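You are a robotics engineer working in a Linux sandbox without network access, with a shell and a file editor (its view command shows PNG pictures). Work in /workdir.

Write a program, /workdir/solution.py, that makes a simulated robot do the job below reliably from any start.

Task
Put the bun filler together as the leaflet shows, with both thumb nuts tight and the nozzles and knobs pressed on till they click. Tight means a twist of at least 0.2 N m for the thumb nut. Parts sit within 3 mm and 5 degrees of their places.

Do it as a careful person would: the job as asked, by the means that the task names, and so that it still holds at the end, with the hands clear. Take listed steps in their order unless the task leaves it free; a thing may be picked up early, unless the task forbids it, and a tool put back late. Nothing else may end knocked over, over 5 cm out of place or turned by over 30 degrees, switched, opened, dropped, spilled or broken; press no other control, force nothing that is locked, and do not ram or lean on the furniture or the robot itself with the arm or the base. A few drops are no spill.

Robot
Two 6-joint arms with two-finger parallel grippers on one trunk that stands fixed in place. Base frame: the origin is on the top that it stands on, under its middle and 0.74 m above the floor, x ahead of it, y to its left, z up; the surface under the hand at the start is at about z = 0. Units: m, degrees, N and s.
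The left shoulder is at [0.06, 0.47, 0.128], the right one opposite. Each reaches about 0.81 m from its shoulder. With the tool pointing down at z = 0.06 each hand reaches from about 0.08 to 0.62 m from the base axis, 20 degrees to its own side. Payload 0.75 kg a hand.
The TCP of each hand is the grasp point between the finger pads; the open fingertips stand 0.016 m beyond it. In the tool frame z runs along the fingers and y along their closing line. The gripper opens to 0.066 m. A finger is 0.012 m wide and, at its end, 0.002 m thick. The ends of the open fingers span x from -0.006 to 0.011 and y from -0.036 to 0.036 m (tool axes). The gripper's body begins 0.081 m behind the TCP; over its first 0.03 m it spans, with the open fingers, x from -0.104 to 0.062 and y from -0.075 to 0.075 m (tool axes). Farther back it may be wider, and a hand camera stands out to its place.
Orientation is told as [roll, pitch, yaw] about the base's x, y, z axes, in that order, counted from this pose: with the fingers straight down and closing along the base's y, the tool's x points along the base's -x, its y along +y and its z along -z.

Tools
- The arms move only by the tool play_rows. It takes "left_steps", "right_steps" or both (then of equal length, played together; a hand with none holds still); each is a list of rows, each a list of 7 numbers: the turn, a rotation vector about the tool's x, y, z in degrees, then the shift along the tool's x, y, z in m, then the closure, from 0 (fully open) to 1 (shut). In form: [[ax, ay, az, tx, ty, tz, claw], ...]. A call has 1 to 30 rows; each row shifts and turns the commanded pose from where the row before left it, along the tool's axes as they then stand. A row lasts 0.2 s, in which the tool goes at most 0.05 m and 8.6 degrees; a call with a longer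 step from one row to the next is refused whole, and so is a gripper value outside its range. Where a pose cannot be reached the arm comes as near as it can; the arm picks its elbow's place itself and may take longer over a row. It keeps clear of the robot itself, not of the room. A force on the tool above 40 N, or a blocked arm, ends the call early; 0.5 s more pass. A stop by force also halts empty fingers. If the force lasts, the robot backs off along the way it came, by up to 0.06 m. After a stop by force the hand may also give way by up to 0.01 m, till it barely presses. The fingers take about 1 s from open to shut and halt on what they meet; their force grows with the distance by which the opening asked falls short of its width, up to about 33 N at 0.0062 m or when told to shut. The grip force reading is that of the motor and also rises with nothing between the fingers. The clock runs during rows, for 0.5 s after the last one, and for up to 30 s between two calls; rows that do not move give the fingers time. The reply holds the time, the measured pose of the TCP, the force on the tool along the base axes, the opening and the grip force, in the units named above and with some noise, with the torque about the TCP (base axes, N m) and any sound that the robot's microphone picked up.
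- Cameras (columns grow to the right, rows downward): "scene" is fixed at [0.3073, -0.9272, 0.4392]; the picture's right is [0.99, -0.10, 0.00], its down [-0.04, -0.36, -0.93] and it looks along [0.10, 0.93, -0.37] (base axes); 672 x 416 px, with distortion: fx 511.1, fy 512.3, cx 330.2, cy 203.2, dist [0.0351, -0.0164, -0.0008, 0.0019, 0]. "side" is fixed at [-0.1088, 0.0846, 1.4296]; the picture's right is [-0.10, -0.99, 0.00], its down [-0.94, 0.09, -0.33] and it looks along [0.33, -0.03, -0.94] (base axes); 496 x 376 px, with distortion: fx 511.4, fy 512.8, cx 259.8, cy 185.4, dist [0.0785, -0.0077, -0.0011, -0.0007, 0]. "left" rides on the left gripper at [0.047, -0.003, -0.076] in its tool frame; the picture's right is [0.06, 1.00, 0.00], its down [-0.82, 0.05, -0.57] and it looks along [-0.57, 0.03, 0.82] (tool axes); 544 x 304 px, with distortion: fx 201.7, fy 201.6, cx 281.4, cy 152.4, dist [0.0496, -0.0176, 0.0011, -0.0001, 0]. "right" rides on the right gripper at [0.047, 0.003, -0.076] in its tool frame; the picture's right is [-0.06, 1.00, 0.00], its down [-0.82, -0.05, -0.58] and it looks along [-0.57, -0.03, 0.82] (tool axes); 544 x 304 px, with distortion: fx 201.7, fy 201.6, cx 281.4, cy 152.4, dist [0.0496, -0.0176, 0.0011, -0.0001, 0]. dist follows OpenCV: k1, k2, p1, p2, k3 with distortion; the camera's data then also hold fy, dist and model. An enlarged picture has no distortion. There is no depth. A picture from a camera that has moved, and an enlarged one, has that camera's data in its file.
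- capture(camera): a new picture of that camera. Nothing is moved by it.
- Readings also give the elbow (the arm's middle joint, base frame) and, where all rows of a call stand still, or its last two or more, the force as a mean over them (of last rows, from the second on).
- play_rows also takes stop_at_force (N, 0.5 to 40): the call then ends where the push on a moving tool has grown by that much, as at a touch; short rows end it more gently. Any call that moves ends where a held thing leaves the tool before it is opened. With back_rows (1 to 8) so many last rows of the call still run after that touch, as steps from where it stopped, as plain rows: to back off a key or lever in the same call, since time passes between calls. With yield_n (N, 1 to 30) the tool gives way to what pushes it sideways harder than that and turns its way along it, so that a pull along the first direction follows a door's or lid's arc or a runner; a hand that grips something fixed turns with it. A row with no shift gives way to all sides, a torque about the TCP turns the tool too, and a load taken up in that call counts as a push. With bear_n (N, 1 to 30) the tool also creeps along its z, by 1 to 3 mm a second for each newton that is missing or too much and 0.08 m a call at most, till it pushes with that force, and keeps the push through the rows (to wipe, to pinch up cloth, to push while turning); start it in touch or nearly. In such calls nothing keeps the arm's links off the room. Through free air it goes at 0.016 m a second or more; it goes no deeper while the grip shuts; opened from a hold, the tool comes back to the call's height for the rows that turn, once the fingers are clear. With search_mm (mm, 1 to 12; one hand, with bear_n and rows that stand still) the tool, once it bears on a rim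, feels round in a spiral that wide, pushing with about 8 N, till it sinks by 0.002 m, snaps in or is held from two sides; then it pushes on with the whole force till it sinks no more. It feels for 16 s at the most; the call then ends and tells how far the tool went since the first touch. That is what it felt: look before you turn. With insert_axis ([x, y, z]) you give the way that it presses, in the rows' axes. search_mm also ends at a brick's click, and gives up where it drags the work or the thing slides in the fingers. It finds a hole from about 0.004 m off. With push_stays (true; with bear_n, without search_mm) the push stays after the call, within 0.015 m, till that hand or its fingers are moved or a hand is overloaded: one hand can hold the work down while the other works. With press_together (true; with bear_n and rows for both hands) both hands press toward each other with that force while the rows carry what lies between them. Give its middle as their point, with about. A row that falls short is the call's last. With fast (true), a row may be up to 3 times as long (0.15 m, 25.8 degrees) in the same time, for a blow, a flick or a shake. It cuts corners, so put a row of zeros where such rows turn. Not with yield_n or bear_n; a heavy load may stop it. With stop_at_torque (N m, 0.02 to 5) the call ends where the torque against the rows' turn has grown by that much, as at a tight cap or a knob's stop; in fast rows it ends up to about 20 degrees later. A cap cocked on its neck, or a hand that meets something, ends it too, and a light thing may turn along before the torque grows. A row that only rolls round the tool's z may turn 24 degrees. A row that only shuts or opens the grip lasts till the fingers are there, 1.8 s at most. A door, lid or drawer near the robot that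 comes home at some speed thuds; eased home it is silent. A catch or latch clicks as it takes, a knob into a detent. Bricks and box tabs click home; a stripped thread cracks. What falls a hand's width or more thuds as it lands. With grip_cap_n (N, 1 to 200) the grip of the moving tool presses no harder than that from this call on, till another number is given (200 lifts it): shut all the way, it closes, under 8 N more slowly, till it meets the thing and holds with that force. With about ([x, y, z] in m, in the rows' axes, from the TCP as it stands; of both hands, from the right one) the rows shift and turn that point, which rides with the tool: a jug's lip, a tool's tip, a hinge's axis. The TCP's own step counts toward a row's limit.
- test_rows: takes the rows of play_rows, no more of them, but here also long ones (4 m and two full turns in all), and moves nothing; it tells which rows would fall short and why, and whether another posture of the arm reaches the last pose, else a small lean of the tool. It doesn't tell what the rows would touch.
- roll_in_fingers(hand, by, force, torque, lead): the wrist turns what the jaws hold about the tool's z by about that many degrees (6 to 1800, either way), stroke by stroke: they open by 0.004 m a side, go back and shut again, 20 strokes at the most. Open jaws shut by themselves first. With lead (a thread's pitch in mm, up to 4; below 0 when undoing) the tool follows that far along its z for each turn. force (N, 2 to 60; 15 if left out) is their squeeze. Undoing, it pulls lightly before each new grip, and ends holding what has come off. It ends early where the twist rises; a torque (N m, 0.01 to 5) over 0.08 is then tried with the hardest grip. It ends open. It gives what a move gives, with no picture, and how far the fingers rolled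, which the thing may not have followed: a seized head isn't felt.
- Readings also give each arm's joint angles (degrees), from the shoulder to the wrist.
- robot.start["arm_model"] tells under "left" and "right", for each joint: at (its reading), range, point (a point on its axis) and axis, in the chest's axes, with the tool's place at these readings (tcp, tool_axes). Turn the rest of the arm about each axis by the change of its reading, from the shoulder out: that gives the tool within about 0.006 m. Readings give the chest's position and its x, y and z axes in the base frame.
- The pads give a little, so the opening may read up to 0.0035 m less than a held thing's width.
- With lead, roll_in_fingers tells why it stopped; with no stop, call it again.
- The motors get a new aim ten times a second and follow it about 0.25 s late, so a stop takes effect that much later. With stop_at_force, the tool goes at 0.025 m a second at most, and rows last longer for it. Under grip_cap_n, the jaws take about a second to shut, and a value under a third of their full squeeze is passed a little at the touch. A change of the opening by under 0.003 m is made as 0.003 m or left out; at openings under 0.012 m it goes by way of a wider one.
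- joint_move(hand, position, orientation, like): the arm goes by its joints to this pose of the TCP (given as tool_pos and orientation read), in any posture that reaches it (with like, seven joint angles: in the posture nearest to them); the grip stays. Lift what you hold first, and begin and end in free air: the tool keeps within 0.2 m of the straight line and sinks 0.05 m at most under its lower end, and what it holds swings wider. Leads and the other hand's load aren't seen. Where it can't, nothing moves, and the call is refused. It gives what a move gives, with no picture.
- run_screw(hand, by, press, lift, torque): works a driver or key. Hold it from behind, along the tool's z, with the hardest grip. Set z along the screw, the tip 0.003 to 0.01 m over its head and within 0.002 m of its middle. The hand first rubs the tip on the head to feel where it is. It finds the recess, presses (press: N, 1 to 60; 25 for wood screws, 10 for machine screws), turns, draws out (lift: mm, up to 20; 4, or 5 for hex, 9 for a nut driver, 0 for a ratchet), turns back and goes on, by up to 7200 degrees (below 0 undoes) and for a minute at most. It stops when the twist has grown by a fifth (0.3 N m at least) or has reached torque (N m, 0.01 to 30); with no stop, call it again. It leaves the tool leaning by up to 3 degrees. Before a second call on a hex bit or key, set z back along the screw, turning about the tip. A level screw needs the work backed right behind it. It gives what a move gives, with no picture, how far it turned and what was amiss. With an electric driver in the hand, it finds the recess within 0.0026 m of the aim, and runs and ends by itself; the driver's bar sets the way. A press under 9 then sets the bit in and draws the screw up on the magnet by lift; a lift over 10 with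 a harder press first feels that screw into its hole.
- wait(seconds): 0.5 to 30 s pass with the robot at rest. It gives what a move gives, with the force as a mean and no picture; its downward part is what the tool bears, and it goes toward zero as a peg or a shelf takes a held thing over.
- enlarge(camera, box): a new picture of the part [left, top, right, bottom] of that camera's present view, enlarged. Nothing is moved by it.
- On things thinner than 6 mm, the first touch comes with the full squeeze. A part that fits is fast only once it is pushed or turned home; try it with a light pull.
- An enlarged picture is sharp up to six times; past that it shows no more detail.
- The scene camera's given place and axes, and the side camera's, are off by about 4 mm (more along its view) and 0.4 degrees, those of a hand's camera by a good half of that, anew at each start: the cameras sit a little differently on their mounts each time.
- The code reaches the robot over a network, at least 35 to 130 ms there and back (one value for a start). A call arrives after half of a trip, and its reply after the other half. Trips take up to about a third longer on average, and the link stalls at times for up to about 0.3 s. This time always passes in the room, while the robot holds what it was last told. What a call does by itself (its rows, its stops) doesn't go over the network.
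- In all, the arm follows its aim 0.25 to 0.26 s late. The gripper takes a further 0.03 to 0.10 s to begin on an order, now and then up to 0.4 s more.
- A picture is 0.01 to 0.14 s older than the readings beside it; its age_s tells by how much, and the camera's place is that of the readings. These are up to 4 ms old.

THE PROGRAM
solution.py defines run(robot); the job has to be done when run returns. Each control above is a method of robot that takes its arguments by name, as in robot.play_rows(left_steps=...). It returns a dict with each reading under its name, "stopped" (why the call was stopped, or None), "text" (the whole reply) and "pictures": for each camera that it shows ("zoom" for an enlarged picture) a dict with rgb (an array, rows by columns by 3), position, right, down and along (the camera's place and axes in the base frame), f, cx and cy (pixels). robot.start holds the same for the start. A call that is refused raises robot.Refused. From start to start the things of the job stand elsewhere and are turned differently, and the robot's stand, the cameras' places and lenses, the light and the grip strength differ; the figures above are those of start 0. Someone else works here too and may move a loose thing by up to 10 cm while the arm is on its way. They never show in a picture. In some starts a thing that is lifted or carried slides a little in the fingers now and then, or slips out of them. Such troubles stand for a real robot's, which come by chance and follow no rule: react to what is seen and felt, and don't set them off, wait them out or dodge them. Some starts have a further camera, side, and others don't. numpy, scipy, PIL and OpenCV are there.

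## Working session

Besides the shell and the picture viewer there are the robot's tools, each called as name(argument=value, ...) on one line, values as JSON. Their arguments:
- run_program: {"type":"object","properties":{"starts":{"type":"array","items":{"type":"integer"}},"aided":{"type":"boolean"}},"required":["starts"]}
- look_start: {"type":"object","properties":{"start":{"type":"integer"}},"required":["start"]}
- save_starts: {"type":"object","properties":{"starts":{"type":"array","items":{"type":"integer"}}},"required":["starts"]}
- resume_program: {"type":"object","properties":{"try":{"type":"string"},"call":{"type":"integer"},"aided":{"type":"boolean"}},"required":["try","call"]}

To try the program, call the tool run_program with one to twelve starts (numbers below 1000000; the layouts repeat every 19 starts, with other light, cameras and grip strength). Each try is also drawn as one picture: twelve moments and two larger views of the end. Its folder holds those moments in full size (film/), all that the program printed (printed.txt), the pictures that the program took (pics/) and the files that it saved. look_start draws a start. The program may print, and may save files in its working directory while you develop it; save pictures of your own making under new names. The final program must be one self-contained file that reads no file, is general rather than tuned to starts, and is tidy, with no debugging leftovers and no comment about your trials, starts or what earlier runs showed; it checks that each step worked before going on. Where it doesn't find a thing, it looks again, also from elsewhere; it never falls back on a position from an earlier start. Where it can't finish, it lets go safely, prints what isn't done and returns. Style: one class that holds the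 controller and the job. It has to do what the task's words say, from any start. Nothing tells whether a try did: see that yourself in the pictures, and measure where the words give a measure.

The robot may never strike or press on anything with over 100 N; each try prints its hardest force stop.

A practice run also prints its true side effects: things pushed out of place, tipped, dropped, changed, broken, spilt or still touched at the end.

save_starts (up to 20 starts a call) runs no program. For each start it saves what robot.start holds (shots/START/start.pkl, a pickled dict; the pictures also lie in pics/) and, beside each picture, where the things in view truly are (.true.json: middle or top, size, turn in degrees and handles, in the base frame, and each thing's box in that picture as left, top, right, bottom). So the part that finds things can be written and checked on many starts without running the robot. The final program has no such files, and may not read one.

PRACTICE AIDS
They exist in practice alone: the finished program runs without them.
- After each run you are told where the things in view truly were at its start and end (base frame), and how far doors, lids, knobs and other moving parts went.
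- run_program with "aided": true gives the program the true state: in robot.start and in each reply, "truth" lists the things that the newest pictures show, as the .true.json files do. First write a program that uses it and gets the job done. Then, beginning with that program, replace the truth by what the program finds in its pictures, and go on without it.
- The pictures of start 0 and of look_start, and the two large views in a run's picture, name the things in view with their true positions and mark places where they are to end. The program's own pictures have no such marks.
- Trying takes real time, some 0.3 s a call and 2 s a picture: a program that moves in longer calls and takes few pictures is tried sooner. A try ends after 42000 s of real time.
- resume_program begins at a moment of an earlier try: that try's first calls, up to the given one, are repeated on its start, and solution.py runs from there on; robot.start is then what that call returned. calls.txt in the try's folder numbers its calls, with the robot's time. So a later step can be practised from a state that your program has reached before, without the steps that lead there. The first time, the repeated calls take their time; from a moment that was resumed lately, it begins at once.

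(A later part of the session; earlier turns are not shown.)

```bash
cd /workdir; cat src/e_looking.py src/f_searching.py src/g_planning.py
```

```text
    # ------------------------------------------------------------ looking

    def enlarge(self, camera, box):
        return self.robot.enlarge(camera=camera, box=[int(round(edge)) for edge in box])["pictures"]["zoom"]

    def look(self, camera, focus=None, wide=True):
        """A view with a tile of the whole picture and one that just holds the focus points."""
        lens = self.robot.start["pictures"][camera]
        size = np.array(lens["rgb"].shape[1::-1])
        boxes = [(0, 0, *size)] if wide else []
        if focus is not None:
            seen = moved(inverse(self.camera(camera)), focus)
            uv = seen[:, :2] / np.maximum(seen[:, 2:], 0.02) * lens["f"] + (lens["cx"], lens["cy"])
            half = np.clip((uv.max(0) - uv.min(0)) / 2 + 14, (60, 40), size / 2)
            middle = np.clip((uv.max(0) + uv.min(0)) / 2, half, size - half)
            boxes.append((*(middle - half), *(middle + half)))
        tiles = [tile_of(self.enlarge(camera, box), white_of(lens)) for box in boxes]
        fingers = [([FINGER], self.tool(hand) @ T) for hand in HANDS for T in finger_poses(self.opening(hand))]
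        return Record(camera=camera, pose=self.camera(camera), tiles=tiles, bodies=fingers)

    def camera(self, camera):
        if camera in HANDS:
            return self.tool(camera) @ self.arms[camera].mount
        return camera_pose(self.robot.start["pictures"][camera])

    def viewpoints(self, hand, point, distance, tilts=(-20, 0, 15, 30), margin=0.035):
        """Clear postures from which the hand's camera sees the point, just past the fingertips."""
        tilt, turn = (a.ravel() * DEG for a in np.meshgrid(tilts, np.arange(0, 360, 15)))
        sight = self.arms[hand].mount[:3, 3] + distance * np.array([-0.27, 0, 0.96])
        q = joints_for(hand, shift(*point) @ spin(Z, turn) @ spin(Y, -tilt) @ DOWN @ shift(*-sight))
        q = q[joint_room(q) > 4 * DEG]
        q = q[self.clearance(hand, q, hand_points(FULL_OPENING)) > margin]
        return q[tool_at(hand, q)[:, Z, 3] > 0.125]

    # ------------------------------------------------------------ calibrating

    def measure_mount(self, hand):
        """Places the hand's camera by where it sees the open fingertips."""
        arm, tool = self.arms[hand], self.tool(hand)
        view = self.look(hand, moved(tool, OPEN_FINGERTIPS[0].edges(None)[0]))
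        view.bodies = []
        found = seek(view, OPEN_FINGERTIPS, tool, doubt(4, 0.2))
        if found.quality > 0.7:
            arm.mount = inverse(found.pose) @ view.pose
        return found.quality > 0.7

    def find_standing(self, views, shapes, stance, corners, turns):
        """The place on the table that most of the views agree on for a big body, or None."""
        votes = []
        for view in views:
            fits = []
            for _, T in sweep(view, shapes, spin(Z, turns) @ stance, grid(*corners, 0.01), 4)[:4]:
                eye = doubt(5, 3 if view.camera in HANDS else 0.4, inverse(T) @ view.pose)
                fits.append(seek(view, shapes, T, eye + doubt((8, 8, 0.1), (0.05, 0.05, 3), inverse(stance))))
            found = max(fits, key=lambda f: f.quality * np.sqrt(f.extent))
            votes.append((found.quality * np.sqrt(found.extent), found.pose @ inverse(stance), found.quality))

        def support(T):
            gaps = [untwist(inverse(T) @ other) for _, other, _ in votes]
            return sum(vote[0] for vote, gap in zip(votes, gaps) if length(gap[:2]) < 0.05 and abs(gap[5]) < 0.2)

        _, T, quality = max(votes, key=lambda vote: support(vote[1]))
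        return shift(*T[:2, 3], 0) @ spin(Z, heading(T)) if quality > 0.25 else None

    def calibrate(self):
        """Finds each arm's joint offsets and camera mount, and the base, from views of the base."""
        spread = np.r_[np.tile(np.r_[np.array([1, 0.7, 0.7, 2.5, 2, 2.5]) * DEG, [0.5 * MM] * 3, [0.3 * DEG] * 3], 2),
                       12 * MM, 12 * MM, 3 * DEG]
        state, covariance, sightings = np.zeros(27), np.diag(spread ** 2), []
        base, mounts = self.base, {hand: self.arms[hand].mount for hand in HANDS}

        def unpack(x, hand):
            own = x[..., 12 * HANDS.index(hand):][..., :12]
            return (own[..., :6], GRIP @ twist(own[..., 6:]) @ inverse(GRIP) @ mounts[hand],
                    base @ shift(x[..., 24], x[..., 25], 0) @ spin(Z, x[..., 26]))

        def misfit(hand, q, seen):
            offset, mount, where = unpack(np.vstack([state, state + 1e-6 * np.eye(27)]), hand)
            miss = untwist(inverse(tool_at(hand, q + offset) @ mount @ seen) @ where)
            return miss[0], (miss[1:] - miss[0]).T / 1e-6

        for hand in HANDS:
            visited = []
            for number in range(12):
                q = self.calibration_posture(hand, number, visited)
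                if q is None:
                    continue
                visited.append(q)
                self.travel(hand, tool_at(hand, q))
                view = self.look(hand, moved(self.base, BASE_FEATURES))
                q = joints_for(hand, self.read_pose(hand))
                rates = misfit(hand, q, inverse(view.pose) @ self.base)[1]
                expected = rates @ covariance @ rates.T + doubt(2, 0.5)
                found = seek(view, BASE, self.base, expected, [b for b in self.bodies() if b[0] is not BASE])
                if found.quality < 0.25 or found.extent < 300:
                    continue
                seen = inverse(view.pose) @ found.pose
                noise = 2 * np.linalg.inv(found.information + np.eye(6)) + doubt(0.4, 0.1, inverse(seen))
                sightings.append((hand, q, seen, np.linalg.inv(noise)))
                for _ in range(5):
                    information, pull = np.diag(spread ** -2), -state / spread ** 2
                    for *sighting, weight in sightings:
                        miss, rates = misfit(*sighting)
                        weight = weight / (1 + (miss @ weight @ miss / 15 if len(sightings) > 2 else 0))
                        information, pull = information + rates.T @ weight @ rates, pull - rates.T @ weight @ miss
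                    covariance = np.linalg.inv(information)
                    state = state + covariance @ pull
                for name, arm in self.arms.items():
                    arm.offset, arm.mount, self.base = unpack(state, name)
                if sum(sighting[0] == hand for sighting in sightings) >= 9:
                    break
            if sum(sighting[0] == hand for sighting in sightings) < 4:
                raise RuntimeError(f"the {hand} camera sees too little of the filler's base")

    def calibration_posture(self, hand, number, visited):
        """A posture that sees the base and is as unlike those visited as can be."""
        aims = moved(self.base, np.array([(0.06, 0, 0.04), (0, 0, 0.05)]))
        distances = ((0.32, 0.28), (0.26, 0.3), (0.17, 0.21, 0.25))[min(number // 2, 2)]
        q = np.vstack([self.viewpoints(hand, aim, distance) for aim in aims for distance in distances])
        if not len(q):
            return None
        weight = np.array([3, 2, 1.5, 1.5, 1.5, 0.6])
        travel = length((q - self.joints(hand)) * weight)
        novelty = np.min([length((q - other) * weight) for other in visited], 0) if visited else 0
        return q[np.argmax(novelty - 0.3 * travel)]

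    def get_bearings(self):
        """Finds the base and the leaflet, from other places too if need be, and calibrates the arms."""
        for hand, arm in self.arms.items():
            arm.offset = np.zeros(6)
            self.set_opening(hand, FULL_OPENING)
            self.measure_mount(hand)
        views = [self.look(hand) for hand in HANDS]
        for hand in HANDS:
            self.move_clear(hand, self.home(hand))
        middle = np.array([(x, y, z) for x in (0.2, 0.75) for y in (-0.35, 0.4) for z in (0, 0.2)])
        views += [self.look(camera, middle, wide=False) for camera in ("scene", "side")
                  if camera in self.robot.start["pictures"]]
        for hand in HANDS * 2:
            base = self.find_standing(views, BASE, np.eye(4), BASE_PLACES, np.arange(0, 360, 6) * DEG)
            leaflet = self.find_standing(views, LEAFLET_BOARD, LEAFLET_LEAN, LEAFLET_PLACES, np.arange(-30, 31, 3) * DEG)
            if base is not None and leaflet is not None:
                self.base, self.leaflet = base, leaflet
                self.calibrate()
                self.oriented = True
                return
            place = self.random.uniform((0.22, 0.05, 0.27), (0.3, 0.2, 0.31)) * (1, np.sign(SHOULDER[hand][Y]), 1)
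            self.travel(hand, shift(*place) @ spin(Y, -10 * DEG) @ DOWN)
            views.append(self.look(hand))
        raise RuntimeError("the filler's base or the leaflet is not to be seen")

    # ------------------------------------------------------------ searching

    def lacks(self, kind):
        """Whether fewer parts of that kind are accounted for than the leaflet needs."""
        return sum(thing.kind is kind for thing in self.things) < sum(step.kind is kind for step in STEPS)

    def missing(self):
        return [kind for kind in KINDS.values() if self.lacks(kind)]

    def lose(self, thing, where, reason):
        self.things = [other for other in self.things if other is not thing]
        self.last_seen = where[:2, 3]
        raise RuntimeError(f"the {thing.kind.name} {reason}")

    def resting_spots(self, step):
        """Points on the table and on the filler's deck."""
        spots = grid(*TABLE, step)
        on_deck = BASE[0].distance(moved(inverse(self.base), spots + (0, 0, 0.02))) < 0
        spots[on_deck, Z] = DECK * MM
        return spots

    def overlooked(self, hand, q, points):
        """How well, from 0 to 1, the hand's camera sees each point from this posture."""
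        tool = tool_at(hand, q)
        camera = tool @ self.arms[hand].mount
        seen, rays = moved(inverse(camera), points), camera[:3, 3] - points
        good = np.clip((0.6 - length(rays)) / 0.22, 0, 1) * np.clip((unit(rays)[:, Z] - 0.5) / 0.25, 0, 1)
        good *= (np.abs(seen[:, :2]) < seen[:, 2:] * (1.15, 0.62)).all(1)
        fingers = [([FINGER], tool @ T) for T in finger_poses(FULL_OPENING)]
        good[good > 0] *= in_sight(camera[:3, 3], points[good > 0], fingers + self.bodies(self.things))
        return cv2.blur(good[None], (3, 1))[0] * good

    def search(self, looks=18):
        """Looks over the table, first where a part was last seen, until no part is missing."""
        cells = self.resting_spots(0.025) + (0, 0, 0.01)
        cells = cells[self.gaps(cells, self.things) > 5 * MM]
        middle, spread = (np.mean(TABLE, 0), 0.5) if self.last_seen is None else (self.last_seen, 0.11)
        wish = 0.01 + np.exp(-(length(cells[:, :2] - middle) / spread) ** 2)
        aims = grid((0.1, -0.39), (0.65, 0.45), 0.13) + (*self.random.uniform(-0.02, 0.02, 2), 0)
        options = [(hand, q) for hand in HANDS for aim in aims
                   for q in self.viewpoints(hand, aim, 0.3, (-15, 5, 25))[::3]]
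        sights = np.array([self.overlooked(hand, q, cells) for hand, q in options])
        for _ in range(looks):
            if not self.missing():
                break
            best = np.argmax(sights @ wish / [8 + np.abs(q - self.joints(hand)).max() for hand, q in options])
            hand, q = options[best]
            wish, sights[best] = wish * (1 - 0.85 * sights[best]), 0
            self.travel(hand, tool_at(hand, q))
            self.set_opening(hand, FULL_OPENING)
            self.spot(self.look(hand))
        self.last_seen = None
        corners = [moved(T, shape.box) for shapes, T in self.bodies() if shapes is not STANDS for shape in shapes]
        self.area = ConvexHull(np.vstack(corners)[:, :2] if self.area is None
                               else np.vstack([np.vstack(corners)[:, :2], self.area.points[self.area.vertices]]))

    def spot(self, view):
        """Takes a closer look at everything in a wide view that may be a missing part."""
        spots = self.resting_spots(0.004)
        rays = view.pose[:3, 3] - spots
        spots = spots[(length(rays) < 0.58) & (unit(rays)[:, Z] > 0.5)]
        colours = {kind.colour for kind in self.missing()}
        options = [guess for kind in KINDS.values() if kind.colour in colours
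                   for guess in guesses(view, kind, spots, view.bodies + self.bodies())
                   if guess.score > 0.3 and colour_share(view, kind, guess.pose) > 0.4]
        unlikely = 0.15 if self.last_seen is None else 0.04
        options.sort(key=lambda guess: unlikely * (guess.stance > 0) - guess.score)
        for guess in options[:]:
            if not self.missing() or guess.score < 0.42 + unlikely * (guess.stance > 0):
                break
            if any(guess is other for other in options) and self.may_stand(view, guess.kind, guess.pose):
                rivals = [other for other in options if length(other.middle - guess.middle) < 0.025]
                options = [other for other in options if length(other.middle - guess.middle) >= 0.025]
                self.identify(view.camera, {(other.kind.name, other.stance): other for other in rivals[::-1]}.values())

    def may_stand(self, view, kind, T):
        """Whether a part at T would be clear of all that is known, and mostly in sight."""
        points = moved(T, kind.skin[::len(kind.skin) // 60 + 1])
        return (self.gaps(points).min() > -3 * MM and self.gaps(middle_of(kind, T)[None])[0] > 3 * MM
                and in_sight(view.pose[:3, 3], points, view.bodies + self.bodies()).mean() > 0.65)

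    def identify(self, camera, rivals):
        """Notes the part that an enlarged picture shows best, if it shows any of the rivals well."""
        rivals = sorted(rivals, key=lambda guess: -guess.score)[:6]
        view = self.look(camera, np.vstack([moved(guess.pose, guess.kind.frame) for guess in rivals]), False)
        fits = [(guess, self.examine(view, guess.kind, guess.pose, 4, self.bodies())) for guess in rivals]
        guess, found = max(fits, key=lambda o: o[1].quality * o[1].extent ** 0.15 * (0.87 if o[0].stance else 1))
        if found.quality > 0.45 and self.lacks(guess.kind) and self.may_stand(view, guess.kind, found.pose):
            self.things.append(Record(kind=guess.kind, pose=at_rest(guess.kind, found.pose), state="loose"))

    @staticmethod
    def examine(view, kind, T, millimetres, bodies):
        """Fits a resting part; the quality counts its colour as well as its outline."""
        found = seek(view, kind.shapes, T, table_doubt(kind, T, millimetres), bodies)
        found.quality *= min(colour_share(view, kind, found.pose, bodies) / 0.65, 1)
        return found

    # ------------------------------------------------------------ choosing grasps
    #
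    # A site is a pose of the part, with the heights that it is lifted through there.  A hold is a
    # hand and the angle between that hand and the part's axis; it stays the same during a move.

    @staticmethod
    def site(kind, place, heights=(0, 0.025), care=1.0):
        turns = np.arange(0, 360, 15 if kind.turned else 180) * DEG
        tools = place @ spin(Z, turns)[:, None] @ kind.holds
        tilt = np.arctan2(-tools[..., Z, X], -tools[..., Z, Z]) / DEG
        usable = (tilt > -43) & (tilt < 53) & (np.abs(tools[..., Z, Y]) < 0.1)
        ways = lift(np.array(heights))
        costs = np.full((2, *usable.shape), np.inf)
        for cost, hand in zip(costs, HANDS):
            q = joints_for(hand, ways[:, None] @ tools[usable])
            strain = care * (stretch(q).max(0) + (np.where(tilt[usable] < 0, 1.5, 1) * (tilt[usable] - 3) / 22) ** 2)
            strain += np.maximum(8 - joint_room(q).min(0) / DEG, 0) ** 2 / 25 + (np.abs(q[..., 5]).max(0) / 2.4) ** 4
            cost[usable] = np.where(joint_room(q).min(0) > 1 * DEG, 1 + strain, np.inf)
        return Record(place=place, tools=tools, ways=ways, costs=costs, checked={})

    def best_grasp(self, thing, site, hold):
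        """The cost and the tool pose of the best way to have that hold at that site."""
        side, lean = divmod(hold, len(thing.kind.holds))
        costs, hand = site.costs[side, :, lean], HANDS[side]
        points = hand_points(min(thing.kind.width + 0.012, FULL_OPENING))
        best = np.inf, None
        for turn in np.argsort(costs):
            if costs[turn] >= best[0]:
                break
            tools = site.ways @ site.tools[turn, lean]
            gap = self.clearance(hand, joints_for(hand, tools), points, [thing]).min()
            if gap > 1.5 * MM and moved(tools[0], points)[:, Z].min() > 0.8 * MM:
                cost = costs[turn] + (max(0.014 - gap, 0) / 0.007) ** 2
                best = min(best, (cost, site.tools[turn, lean]), key=lambda option: option[0])
        return best

    def rolling_grasp(self, nut, seat):
        """The hand, the tool pose and the stroke with which a mere roll of the wrist turns a nut best."""
        tilts = grid((-18, -18), (19, 19), 3) * DEG
        tools = seat @ lift(nut.kind.grip) @ twist(np.c_[0 * tilts, tilts]) @ DOWN @ lift(-GRIP[Z, 3])
        options = []
        for hand in HANDS:
            q, above = joints_for(hand, lift(np.array([[0], [0.04]])) @ tools) * (1, 1, 1, 1, 1, 0)
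            strain = 2 * stretch(q) + (length(tilts) / (11 * DEG)) ** 2
            options += [(strain[i], hand, q[i]) for i in np.flatnonzero(joint_room([q, above]).min(0) > 1 * DEG)]
        rolls, points, best = np.arange(-160, 161, 4) * DEG, hand_points(NUT_OPENING), (np.inf, None, None, None)
        for strain, hand, q in sorted(options, key=lambda option: option[0]):
            if strain + 1 > best[0]:
                break
            postures = q + np.outer(rolls, np.eye(6)[5])
            free = np.abs(tool_at(hand, postures)[:, Z, Y]) < np.sin(8 * DEG)
            free[free] = self.clearance(hand, postures[free], points, [nut]) > 3 * MM
            room = distance_transform_edt(np.r_[False, free, False])[1:-1].clip(max=16) - 1
            middle = np.argmax(room - 0.1 * np.abs(rolls))
            if room[middle] > 2 and strain + 15 / room[middle] < best[0]:
                best = strain + 15 / room[middle], hand, tool_at(hand, postures[middle]), 8 * DEG * room[middle]
        if best[1] is None:
            raise RuntimeError("there is no room to turn the thumb nut")
        return best[1:]

    def free_places(self, thing, stance, count=14):
        """Poses, well spread over the table, where the thing could be put down with room around it."""
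        kind = thing.kind
        turns = np.arange(0, 360 if kind.turned else 180, 30) if stance[Z, Z] ** 2 < 0.9 or not kind.turned else [0]
        spots = grid((0.13, -0.4), (0.5, 0.41), 0.025)
        spots = spots[self.outside(spots) < -0.01]
        places = pose(place=spots)[:, None] @ spin(Z, np.array(turns) * DEG) @ stance
        outline = kind.skin[::len(kind.skin) // 40]
        room = self.gaps(moved(places, outline), [thing], 0.06).min(-1)
        merit = np.minimum(room.max(1), 0.05) - 0.1 * length(spots - (0.26, 0, 0))
        found = []
        for _ in range(count):
            best = merit.argmax()
            found += list(places[best, room[best] > max(0.016, min(room[best].max() - 0.01, 0.035))])
            merit[length(spots - spots[best]) < 0.07] = -np.inf
        return found

    def seat_site(self, step):
        heights = np.linspace(0, step.over + 0.022, 4)
        return self.site(step.kind, self.base @ step.seat, heights, 1.5 if step.finish == "set" else 2,
                         10 * DEG * (step.finish == "screw"))

    def plan(self, thing, step):
        """The first move on the cheapest way to the seat, straight or by way of the table."""
        kind = thing.kind
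        sites = [self.site(kind, thing.pose, (0, 0.025, 0.05)), self.seat_site(step)]
        best = self.cheapest_way(thing, sites)
        if best is None or best.cost > 6.5:
            nearness = kind.stances[:, Z, Z] - thing.pose[Z, Z]
            sites += [self.site(kind, place) for stance in kind.stances[nearness > -0.1]
                      for place in self.free_places(thing, stance)]
            best = self.cheapest_way(thing, sites)
        return best

    def cheapest_way(self, thing, sites):
        count = len(sites)
        costs = np.array([site.costs.min(1).ravel() for site in sites])
        while True:
            for number, site in enumerate(sites):
                for hold, (cost, _) in site.checked.items():
                    costs[number, hold] = cost
            graph = np.zeros((count + costs.shape[1],) * 2)
            graph[:count, count:] = np.where(np.isfinite(costs), costs, 0)
            total, after = dijkstra(graph, directed=False, indices=1, return_predecessors=True)
            if not np.isfinite(total[0]):
                return None
            way = [0]
            while way[-1] != 1:
                way.append(after[way[-1]])
            links = [(sites[min(pair)], max(pair) - count) for pair in zip(way, way[1:])]
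            if all(hold in site.checked for site, hold in links):
                (source, hold), (target, _) = links[:2]
                return Record(thing=thing, cost=total[0], hand=HANDS[hold // len(thing.kind.holds)], hold=hold,
                              take=source.checked[hold][1], put=target.checked[hold][1],
                              place=None if target is sites[1] else target.place)
            for site, hold in links:
                if hold not in site.checked:
                    site.checked[hold] = self.best_grasp(thing, site, hold)
```

```bash
cd /workdir; cat src/h_handling.py
```

```text
    # ------------------------------------------------------------ measuring parts

    def locate(self, hand, thing, millimetres):
        """Looks at a loose thing and corrects its pose."""
        corners = moved(thing.pose, thing.kind.frame)
        view = self.look(hand, np.vstack([corners + millimetres * MM, corners - millimetres * MM]), wide=False)
        found = self.examine(view, thing.kind, thing.pose, millimetres, self.bodies([thing]))
        if found.quality < 0.3:
            self.lose(thing, thing.pose, "is not where it was")
        thing.pose = at_rest(thing.kind, found.pose)

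    def measure_hold(self, hand, view=None):
        """Corrects where the held part sits in the fingers."""
        self.check_hold(hand)
        arm, expected = self.arms[hand], self.held_pose(hand)
        kind, pads, bodies = arm.held.kind, inverse(arm.hold) @ GRIP, self.bodies()
        view = view or self.look(hand, moved(expected, kind.frame), wide=False)
        found = fit(view, kind.shapes, expected, doubt((1.2, 0.5, 1.2), (0.7, 2, 0.7), pads), bodies)
        slid = seek(view, kind.shapes, expected, doubt((3, 0.5, 4), (1, 7, 1), pads), bodies)
        found = slid if slid.quality > found.quality + 0.06 else found
        if found.quality > 0.3:
            arm.hold = inverse(self.tool(hand)) @ found.pose

    def seated(self):
        return [thing for thing in self.things if thing.state == "seated"]

    def measure_filler(self, hand, view, near):
        """The filler's pose as this view has it, measured best near that pose on the filler."""
        arm = self.arms[hand]
        filler = BASE + [placed(thing.kind.shapes[0], thing.pose) for thing in self.seated()]
        bodies = [(thing.kind.shapes, thing.pose) for thing in self.things if thing.state == "loose"]
        bodies += [(arm.held.kind.shapes, self.held_pose(hand))] if arm.held else []
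        found = seek(view, filler, self.base, doubt(2, 0.4, near), bodies)
        if found.quality < 0.3:
            shifted = seek(view, filler, self.base, doubt((8, 8, 2), (0.4, 0.4, 2), near), bodies)
            found = shifted if shifted.quality > found.quality + 0.08 else found
        if found.quality < 0.2:
            self.oriented = False
            raise RuntimeError("the filler's base is not where it was")
        slip = untwist(inverse(self.base @ near) @ found.pose @ near) * (0.5, 0.5, 0, 0, 0, 0.5)
        self.base = self.base @ near @ twist(slip) @ inverse(near)
        return found.pose

    def measure_seat(self, hand, step, view):
        """Where the step's seat is, from the filler as it stands and from the parts that lead there."""
        arm, seated, filler = self.arms[hand], self.seated(), self.measure_filler(hand, view, step.seat)
        held = [(arm.held.kind.shapes, self.held_pose(hand))] if arm.held else []
        seat, tops = pose(place=(filler @ step.seat)[:3, 3]) @ spin(Z, heading(filler)), []
        for mate in seated:
            if mate.kind.name == step.mate and length((mate.pose - step.seat)[:2, 3]) < 0.03:
                bodies = [(thing.kind.shapes, filler @ thing.pose) for thing in seated if thing is not mate]
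                seen = fit(view, mate.kind.shapes, filler @ mate.pose, doubt((0.7, 0.7, 0.2), 0.5), bodies + held)
                tops.append((inverse(seat) @ seen.pose @ lift(mate.kind.height))[:2, 3])
        if tops:
            turn = np.arctan((tops[1] - tops[0])[Y] / (tops[1] - tops[0])[X]) if len(tops) == 2 else 0
            seat = seat @ shift(*np.mean(tops, 0), 0) @ spin(Z, turn)
        return seat

    def line_up(self, hand, step):
        """Measures the held part and its seat in one picture; gives the seat."""
        corners = step.kind.frame * (1.2, 1.2, 1)
        mouth = moved(self.base @ step.seat @ lift(step.gate), step.kind.shapes[0].box * (1.2, 1.2, 0))
        view = self.look(hand, np.vstack([moved(self.held_pose(hand), corners), mouth]))
        self.measure_hold(hand, view)
        return self.measure_seat(hand, step, view)

    def placement(self, hand, thing, step):
        """Looks at a released part from aside; gives its pose against its seat."""
        kind, seat = thing.kind, self.base @ step.seat
        middle, bodies = middle_of(kind, seat), self.bodies([thing])
        reach = length(kind.shapes[0].box[0] - kind.shapes[0].box[-1]) / 2
        postures = np.vstack([self.viewpoints(hand, middle, distance + reach, (0, 15, 30), 0.025)
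                              for distance in (0.13, 0.18)])

        def merit(q):
            tool = tool_at(hand, q)
            view = Record(pose=tool @ self.arms[hand].mount,
                          bodies=[([FINGER], tool @ T) for T in finger_poses(FULL_OPENING)])
            ray = view.pose[:3, 3] - middle
            return (outline(view, kind.shapes, seat, bodies)[2].sum() * length(ray[:2]) / length(ray) ** 2
                    / (2 + np.abs(q - self.joints(hand)).max()))

        if len(postures):
            self.travel(hand, tool_at(hand, max(postures[::len(postures) // 40 + 1], key=merit)))
            self.set_opening(hand, FULL_OPENING)
        view = self.look(hand, moved(seat, kind.frame * 1.3))
        thing.state, thing.pose = "loose", seat
        filler = self.measure_filler(hand, view, step.seat)
        seat = filler @ step.seat
        bodies = [(BASE, filler)] + [(other.kind.shapes, filler @ other.pose) for other in self.seated()]
        found = fit(view, kind.shapes, seat, doubt((0.5, 0.5, 1.5), (1, 1, 0.5)), bodies)
        raised = seek(view, kind.shapes, seat @ lift(4 * MM), doubt((1, 1, 5), (3, 3, 1)), bodies)
        found = raised if raised.quality > found.quality + 0.06 else found
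        if found.quality * min(colour_share(view, kind, found.pose, bodies) / 0.65, 1) < 0.3:
            self.seat_empty = True
            self.lose(thing, seat, "is not at its seat")
        error, sight = inverse(seat) @ found.pose, unit((inverse(seat) @ view.pose)[:3, 3] - (0, 0, kind.height / 2))
        depth = middle_of(kind, error)[:2] @ sight[:2] / max(sight[:2] @ sight[:2], 0.3)
        return shift(*-sight * np.clip(depth, -6 * MM, 6 * MM)) @ error

    # ------------------------------------------------------------ taking and leaving parts

    def check_hold(self, hand):
        arm = self.arms[hand]
        thing, opening = arm.held, self.opening(hand) + 1.3 * MM
        if opening < max(thing.kind.width - 4.5 * MM, 3 * MM) or "left the tool" in (self.reply["stopped"] or ""):
            arm.held = None
            self.lose(thing, self.tool(hand), "is not between the fingers")

    def grip(self, move):
        hand, thing, kind = move.hand, move.thing, move.thing.kind
        arm, grasp = self.arms[hand], inverse(thing.pose) @ move.take
        top = moved(thing.pose, kind.skin)[:, Z].max() - (move.take @ GRIP)[Z, 3]
        self.set_opening(hand, kind.width + 0.013)
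        self.travel(hand, lift(top + 0.04) @ move.take)
        self.locate(hand, thing, 6)
        self.settle(hand, lift(top + 0.009) @ thing.pose @ grasp, (2, 3), 3)
        self.locate(hand, thing, 1.5)
        self.settle(hand, thing.pose @ grasp, (1.8, 1.3))
        self.set_opening(hand, 0, 2)
        hold = inverse(self.tool(hand)) @ thing.pose
        arm.hold = shift(0, -(hold @ lift(kind.grip))[Y, 3], 0) @ hold
        arm.held, arm.move, thing.state = thing, move, "held"
        self.check_hold(hand)
        if self.opening(hand) > kind.width + 3 * MM:
            self.release(hand, thing.pose)
            self.lose(thing, thing.pose, "is not what the fingers closed on")

    def withdraw(self, hand):
        """Lifts the tool straight up, until what it holds is free of the filler."""
        arm, rise = self.arms[hand], 0.025
        for step in STEPS if arm.held else ():
            place = (inverse(self.base @ step.seat) @ self.held_pose(hand))[:3, 3]
            if step.kind is arm.held.kind and length(place[:2]) < 0.012:
                rise = max(step.over + 0.015 - place[Z], 0.01)
        self.drive(hand, self.raised(hand, self.tool(hand), self.tool(hand)[Z, 3] + rise), 0.4)

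    def holding_at(self, hand, place):
        """The tool pose that has the held part at place, turned as nearly as may be as planned."""
        arm = self.arms[hand]
        turn = heading(inverse(place) @ arm.move.put @ arm.hold)
        if not arm.held.kind.turned:
            turn = np.round(turn / np.pi) * np.pi
        return place @ spin(Z, turn) @ inverse(arm.hold)

    def height(self, hand, place):
        return self.held_pose(hand)[Z, 3] - place[Z, 3]

    def release(self, hand, place):
        """Opens the fingers and lifts them clear of the part."""
        arm = self.arms[hand]
        thing, top = arm.held, moved(self.held_pose(hand), arm.held.kind.skin)[:, Z].max()
        thing.state, thing.pose, arm.held = "loose", place, None
        self.set_opening(hand, thing.kind.width + 0.011, 2)
        self.glide(hand, lift(top + 0.02 - (self.tool(hand) @ GRIP)[Z, 3]) @ self.tool(hand))

    def put_down(self, move):
        hand = move.hand
        self.travel(hand, lift(0.02) @ self.holding_at(hand, move.place))
        self.measure_hold(hand)
        self.glide(hand, lift(-2.5 * MM) @ self.holding_at(hand, move.place), 0.2, free=False)
        self.release(hand, at_rest(move.thing.kind, self.held_pose(hand)))

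    def set_aside(self, hand):
        """Puts the held part on a free place of the table."""
        move = self.arms[hand].move
        thing = move.thing
        for stance in sorted(thing.kind.stances, key=lambda T: -T[Z, Z]):
            options = [(*self.best_grasp(thing, self.site(thing.kind, place), move.hold), place)
                       for place in self.free_places(thing, stance, 8)]
            cost, put, place = min(options, key=lambda option: option[0], default=(np.inf, None, None))
            if np.isfinite(cost):
                move.put, move.place = put, place
                return self.put_down(move)
        move.put, move.place = move.take, thing.pose
        self.put_down(move)

    # ------------------------------------------------------------ fitting parts

    def bear(self, hand, target, force):
        """Pushes down from that pose with about so many newtons."""
        ramp = np.linspace(0, force, int(force / 5) + 2)[1:]
        self.follow(hand, [joints_for(hand, target)] * len(ramp), push=ramp, rest=2)

    def press(self, hand, target, force):
        """Pushes ever harder, up to that force or a click, and eases off again."""
        for push in np.linspace(6, force, int(force / 3.1)):
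            if self.clicked or not self.follow(hand, [joints_for(hand, target)], push):
                break
        self.follow(hand, [joints_for(hand, target)] * 2, push=0.5)

    def stir(self, hand, target, radius):
        """Rubs the held part round a small circle while it bears lightly on what stops it."""
        angle = np.arange(1, 13) * np.pi / 3
        radii = radius * np.minimum(np.arange(12)[::-1] / 3, 1)
        circle = shift(radii * np.cos(angle), radii * np.sin(angle), 0) @ target
        self.follow(hand, joints_for(hand, circle), push=1)

    def sink(self, hand, seat, bottom, forces):
        """Lowers the held part to a height over its seat.  False if something holds it up."""
        home, floor = self.holding_at(hand, seat), bottom + 2.5 * MM
        for _ in range(30):
            if self.clicked or self.height(hand, seat) < floor:
                return True
            goal = max(self.height(hand, seat) - 0.01, bottom - 2 * MM)
            self.glide(hand, lift(goal) @ home, 0.25, free=False)
            stuck = self.height(hand, seat)
            if stuck > max(goal + 3 * MM, floor):
                self.stir(hand, lift(max(stuck - 5 * MM, bottom - 2 * MM)) @ home, 1.5 * MM)
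                for force in (*forces, None):
                    if self.clicked or self.height(hand, seat) < max(stuck - 2.5 * MM, floor):
                        break
                    if force is None:
                        return False
                    self.bear(hand, lift(stuck - MM) @ home, force)
        return False

    def insert(self, hand, step):
        """Works the held part down onto its seat, or to the start of its thread; gives the seat."""
        kind = step.kind
        bottom = {"set": 0, "click": CATCH_HEIGHT, "screw": THREAD_LENGTH}[step.finish]
        self.travel(hand, lift(step.over + 0.022) @ self.holding_at(hand, self.base @ step.seat))
        seat = self.line_up(hand, step)
        if step.over > step.gate:
            self.settle(hand, lift(step.over + 6 * MM) @ self.holding_at(hand, seat), (1.8, 3), 3)
        for attempt in range(12):
            if not self.grip_is_sound(hand):
                raise RuntimeError(f"the {kind.name} has shifted too far in the fingers")
            dx, dy, turn = self.random.normal(size=3) * min(attempt // 2, 3) * 0.4
            aim = seat @ shift(dx * MM, dy * MM, 0) @ spin(Z, 0 if kind.turned else turn * DEG)
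            if self.height(hand, seat) > step.gate:
                self.settle(hand, lift(step.gate + 4 * MM) @ self.holding_at(hand, aim), (1.2, 2.5))
            forces = (6,) if kind.top is None or bottom else (9, 15, 21)[:2 + (attempt > 0)]
            if not self.sink(hand, aim, bottom, forces):
                stuck = self.height(hand, seat)
                clear = step.gate + 0.012 if stuck > step.gate - 5 * MM else stuck + 5 * MM
                self.glide(hand, lift(clear) @ self.holding_at(hand, seat), free=False)
                seat = self.line_up(hand, step)
                continue
            if step.finish != "screw":
                force = 28 if step.finish == "click" else 6 if kind.top is None else 16
                self.press(hand, self.holding_at(hand, aim), force)
            return seat
        raise RuntimeError(f"the {kind.name} does not go in")

    def grip_is_sound(self, hand):
        """Whether the held part still sits in the fingers nearly as it was taken."""
        arm = self.arms[hand]
        kind = arm.held.kind
        planned = inverse(kind.holds[arm.move.hold % len(kind.holds)]) @ lift(kind.grip)
        actual = arm.hold @ lift(kind.grip)
        return length((planned - actual)[:3, 3]) < 0.012 and planned[:3, Z] @ actual[:3, Z] > np.cos(20 * DEG)

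    def press_top(self, thing, step, force):
        """Presses on a released part with the fingertips."""
        kind, site = thing.kind, self.seat_site(step)
        upright = np.argsort(kind.holds[:, Z, Z])[:9]
        cost, tool, hand = min(((*self.best_grasp(thing, site, side * len(kind.holds) + lean), hand)
                                for side, hand in enumerate(HANDS) for lean in upright), key=lambda o: o[0])
        if not np.isfinite(cost):
            raise RuntimeError(f"the {kind.name} cannot be reached from above")
        opening, height = kind.top
        touch = inverse(site.place) @ lift(height + 4 * MM - kind.grip) @ tool
        proud = thing.pose[Z, 3] - site.place[Z, 3]
        self.set_opening(hand, opening)
        self.travel(hand, lift(kind.height - height + proud + 0.025) @ site.place @ touch)
        seat = self.measure_seat(hand, step, self.look(hand, moved(thing.pose, kind.frame * 1.5)))
        self.settle(hand, lift(kind.height - height + proud + 7 * MM) @ seat @ touch, (1.3, 2.5), 4)
        self.glide(hand, seat @ touch, 0.25, free=False)
        self.press(hand, seat @ touch, force)
        self.glide(hand, lift(kind.height - height + 0.03) @ seat @ touch)

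    def stroke_range(self, hand, tool, opening):
        """How far the tool may swing back and on from that pose with its fingers beside a nut."""
        angles = np.arange(-48, 49, 3) * DEG
        tools = swung(tool, angles)
        blocked = np.abs(tools[:, Z, Y]) > np.sin(8 * DEG)
        for height in (0, THREAD_LENGTH):
            q = joints_for(hand, lift(height) @ tools)
            blocked |= (self.clearance(hand, q, hand_points(opening)) < 3 * MM) | (joint_room(q) < 2 * DEG)
            blocked |= q[:, 2] < min(q[len(q) // 2, 2] - 5 * DEG, 45 * DEG)
        return (angles[blocked & (angles < -10 * DEG)].max(initial=-51 * DEG) + 3 * DEG,
                angles[blocked & (angles > 10 * DEG)].min(initial=51 * DEG) - 3 * DEG)

    def screw(self, hand, seat):
        """Runs the held nut down its stud, stroke by stroke.  True once it has twice resisted a firm twist."""
        arm, kind = self.arms[hand], self.arms[hand].held.kind
        home = pose(arm.move.put[:3, :3], (seat @ lift(kind.grip))[:3, 3]) @ inverse(ROLLING_GRIP)
        opening, rolling = kind.width + 7 * MM, abs(lean_of(home)) < ROLLING_LEAN
        first, last = self.stroke_range(hand, home, opening)
        advance = (last - first) / (2 * np.pi) * THREAD_PITCH
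        height, level, firm = np.clip(self.height(hand, seat), 0, THREAD_LENGTH), np.inf, 0
        for stroke in range(int(1.6 * THREAD_LENGTH / advance)):
            self.set_opening(hand, opening)
            if rolling and level < height + 1.5 * MM:
                self.roll(hand, first - last)
            else:
                level = max(height - MM, 0)
                self.settle(hand, swung(lift(level) @ home, first), (1.5, 1.5), 3)
            self.set_opening(hand, 0)
            self.check_hold(hand)
            push = 2 * (stroke * (last - first) < 90 * DEG)
            if rolling and not push:
                free = self.roll(hand, last - first, (20 if height > MM else 10) * DEG, stop_at_torque=TIGHT)
            else:
                angles = np.linspace(first, last, int((last - first) / (8 * DEG)) + 2)
                free = self.follow(hand, joints_for(hand, swung(lift(level) @ home, angles)), push,
                                   stop_at_torque=TIGHT)
            firm = 0 if free else firm + ("torque" in self.reply["stopped"])
            if firm == 2:
                return True
            height = max(height - advance * free, 0)
            level = level if free and not push else np.inf
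        return False

    def screw_again(self, hand, nut, step):
        move, seat = self.arms[hand].move, self.base @ step.seat
        move.take = lift(nut.pose[Z, 3] - seat[Z, 3]) @ move.put
        self.grip(move)
        seat = self.line_up(hand, step)
        tight = self.screw(hand, seat)
        self.release(hand, seat)
        return tight

    # ------------------------------------------------------------ the job

    def fetch(self, step):
        """Gets a part for the step into a hand that can take it to its seat."""
        if self.lacks(step.kind):
            self.search()
        for _ in range(4):
            loose = [thing for thing in self.things if thing.kind is step.kind and thing.state == "loose"]
            on_filler = [thing for thing in loose if moved(thing.pose, thing.kind.skin)[:, Z].min() > 0.02]
            moves = [move for thing in on_filler or loose for move in [self.plan(thing, step)] if move]
            if not moves:
                raise RuntimeError(f"no {step.kind.name} is {'within reach' if loose else 'to be seen'}")
            move = min(moves, key=lambda option: option.cost)
            self.grip(move)
            self.withdraw(move.hand)
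            self.measure_hold(move.hand)
            if move.place is None:
                return
            self.put_down(move)
        raise RuntimeError(f"the {step.kind.name} cannot be brought into a good grip")

    def left_at_seat(self, step):
        """A part that was lost over the step's seat, and so may stand there."""
        seat = self.base @ step.seat
        if self.seat_empty or self.last_seen is None or length(self.last_seen - seat[:2, 3]) > 0.03:
            return None
        self.last_seen = None
        self.things.append(Record(kind=step.kind, pose=seat, state="loose"))
        return self.things[-1]

    def carry_out(self, step):
        """Fits one part and makes sure that it is home: by sight, and by its click or its twist."""
        if not self.oriented:
            self.get_bearings()
        thing, tight = self.left_at_seat(step), False
        if thing is None:
            self.fetch(step)
            thing, self.clicked, self.seat_empty = self.arms[self.hand].held, False, False
            seat = self.insert(self.hand, step)
            tight = step.finish == "screw" and self.screw(self.hand, seat)
            self.release(self.hand, seat)
        for force in (24, 28, 31, None):
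            error = self.placement(self.hand, thing, step)
            thing.pose = at_rest(thing.kind, self.base @ step.seat @ error)
            miss = middle_of(thing.kind, error) - middle_of(thing.kind, np.eye(4))
            upright = error[Z, Z] > np.cos(4.2 * DEG)
            home = upright and length(miss[:2]) < 2.5 * MM and miss[Z] < 2.2 * MM
            if home and {"set": True, "click": self.clicked, "screw": tight}[step.finish]:
                thing.state, thing.pose, self.seat_empty = "seated", step.seat, True
                return
            if force and step.finish == "screw" and miss[Z] < THREAD_LENGTH + 3 * MM:
                tight = self.screw_again(self.hand, thing, step)
            elif force and thing.kind.top is not None and miss[Z] < step.gate and (upright or force < 25):
                self.press_top(thing, step, force)
            else:
                raise RuntimeError(f"the {thing.kind.name} is not home")

    def let_go(self):
        """Gets both hands empty and up."""
        for hand, arm in self.arms.items():
            if not arm.held:
                self.set_opening(hand, min(self.opening(hand) + 0.008, FULL_OPENING))
            if arm.held or self.tool(hand)[Z, 3] < 0.18:
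                self.withdraw(hand)
            if arm.held:
                self.set_aside(hand)

    def persist(self, action, *arguments):
        """Tries an action until it works, putting things right after each setback."""
        for attempt in range(ATTEMPTS):
            try:
                if attempt:
                    self.let_go()
                action(*arguments)
                return True
            except (RuntimeError, ValueError, self.robot.Refused) as setback:
                print("Setback:", setback)
        return False

    def work(self):
        done = 0
        if self.persist(self.get_bearings) and self.persist(self.search):
            while done < len(STEPS) and self.persist(self.carry_out, STEPS[done]):
                done += 1
        self.persist(self.park)
        left = [step.kind.name for step in STEPS[done:]]
        print("Not fitted: " + ", ".join(left) if left else "The bun filler is put together.")

    def park(self):
        self.let_go()
        for hand in HANDS:
            self.move_clear(hand, self.home(hand))


def run(robot):
    BunFillerAssembler(robot).work()
```

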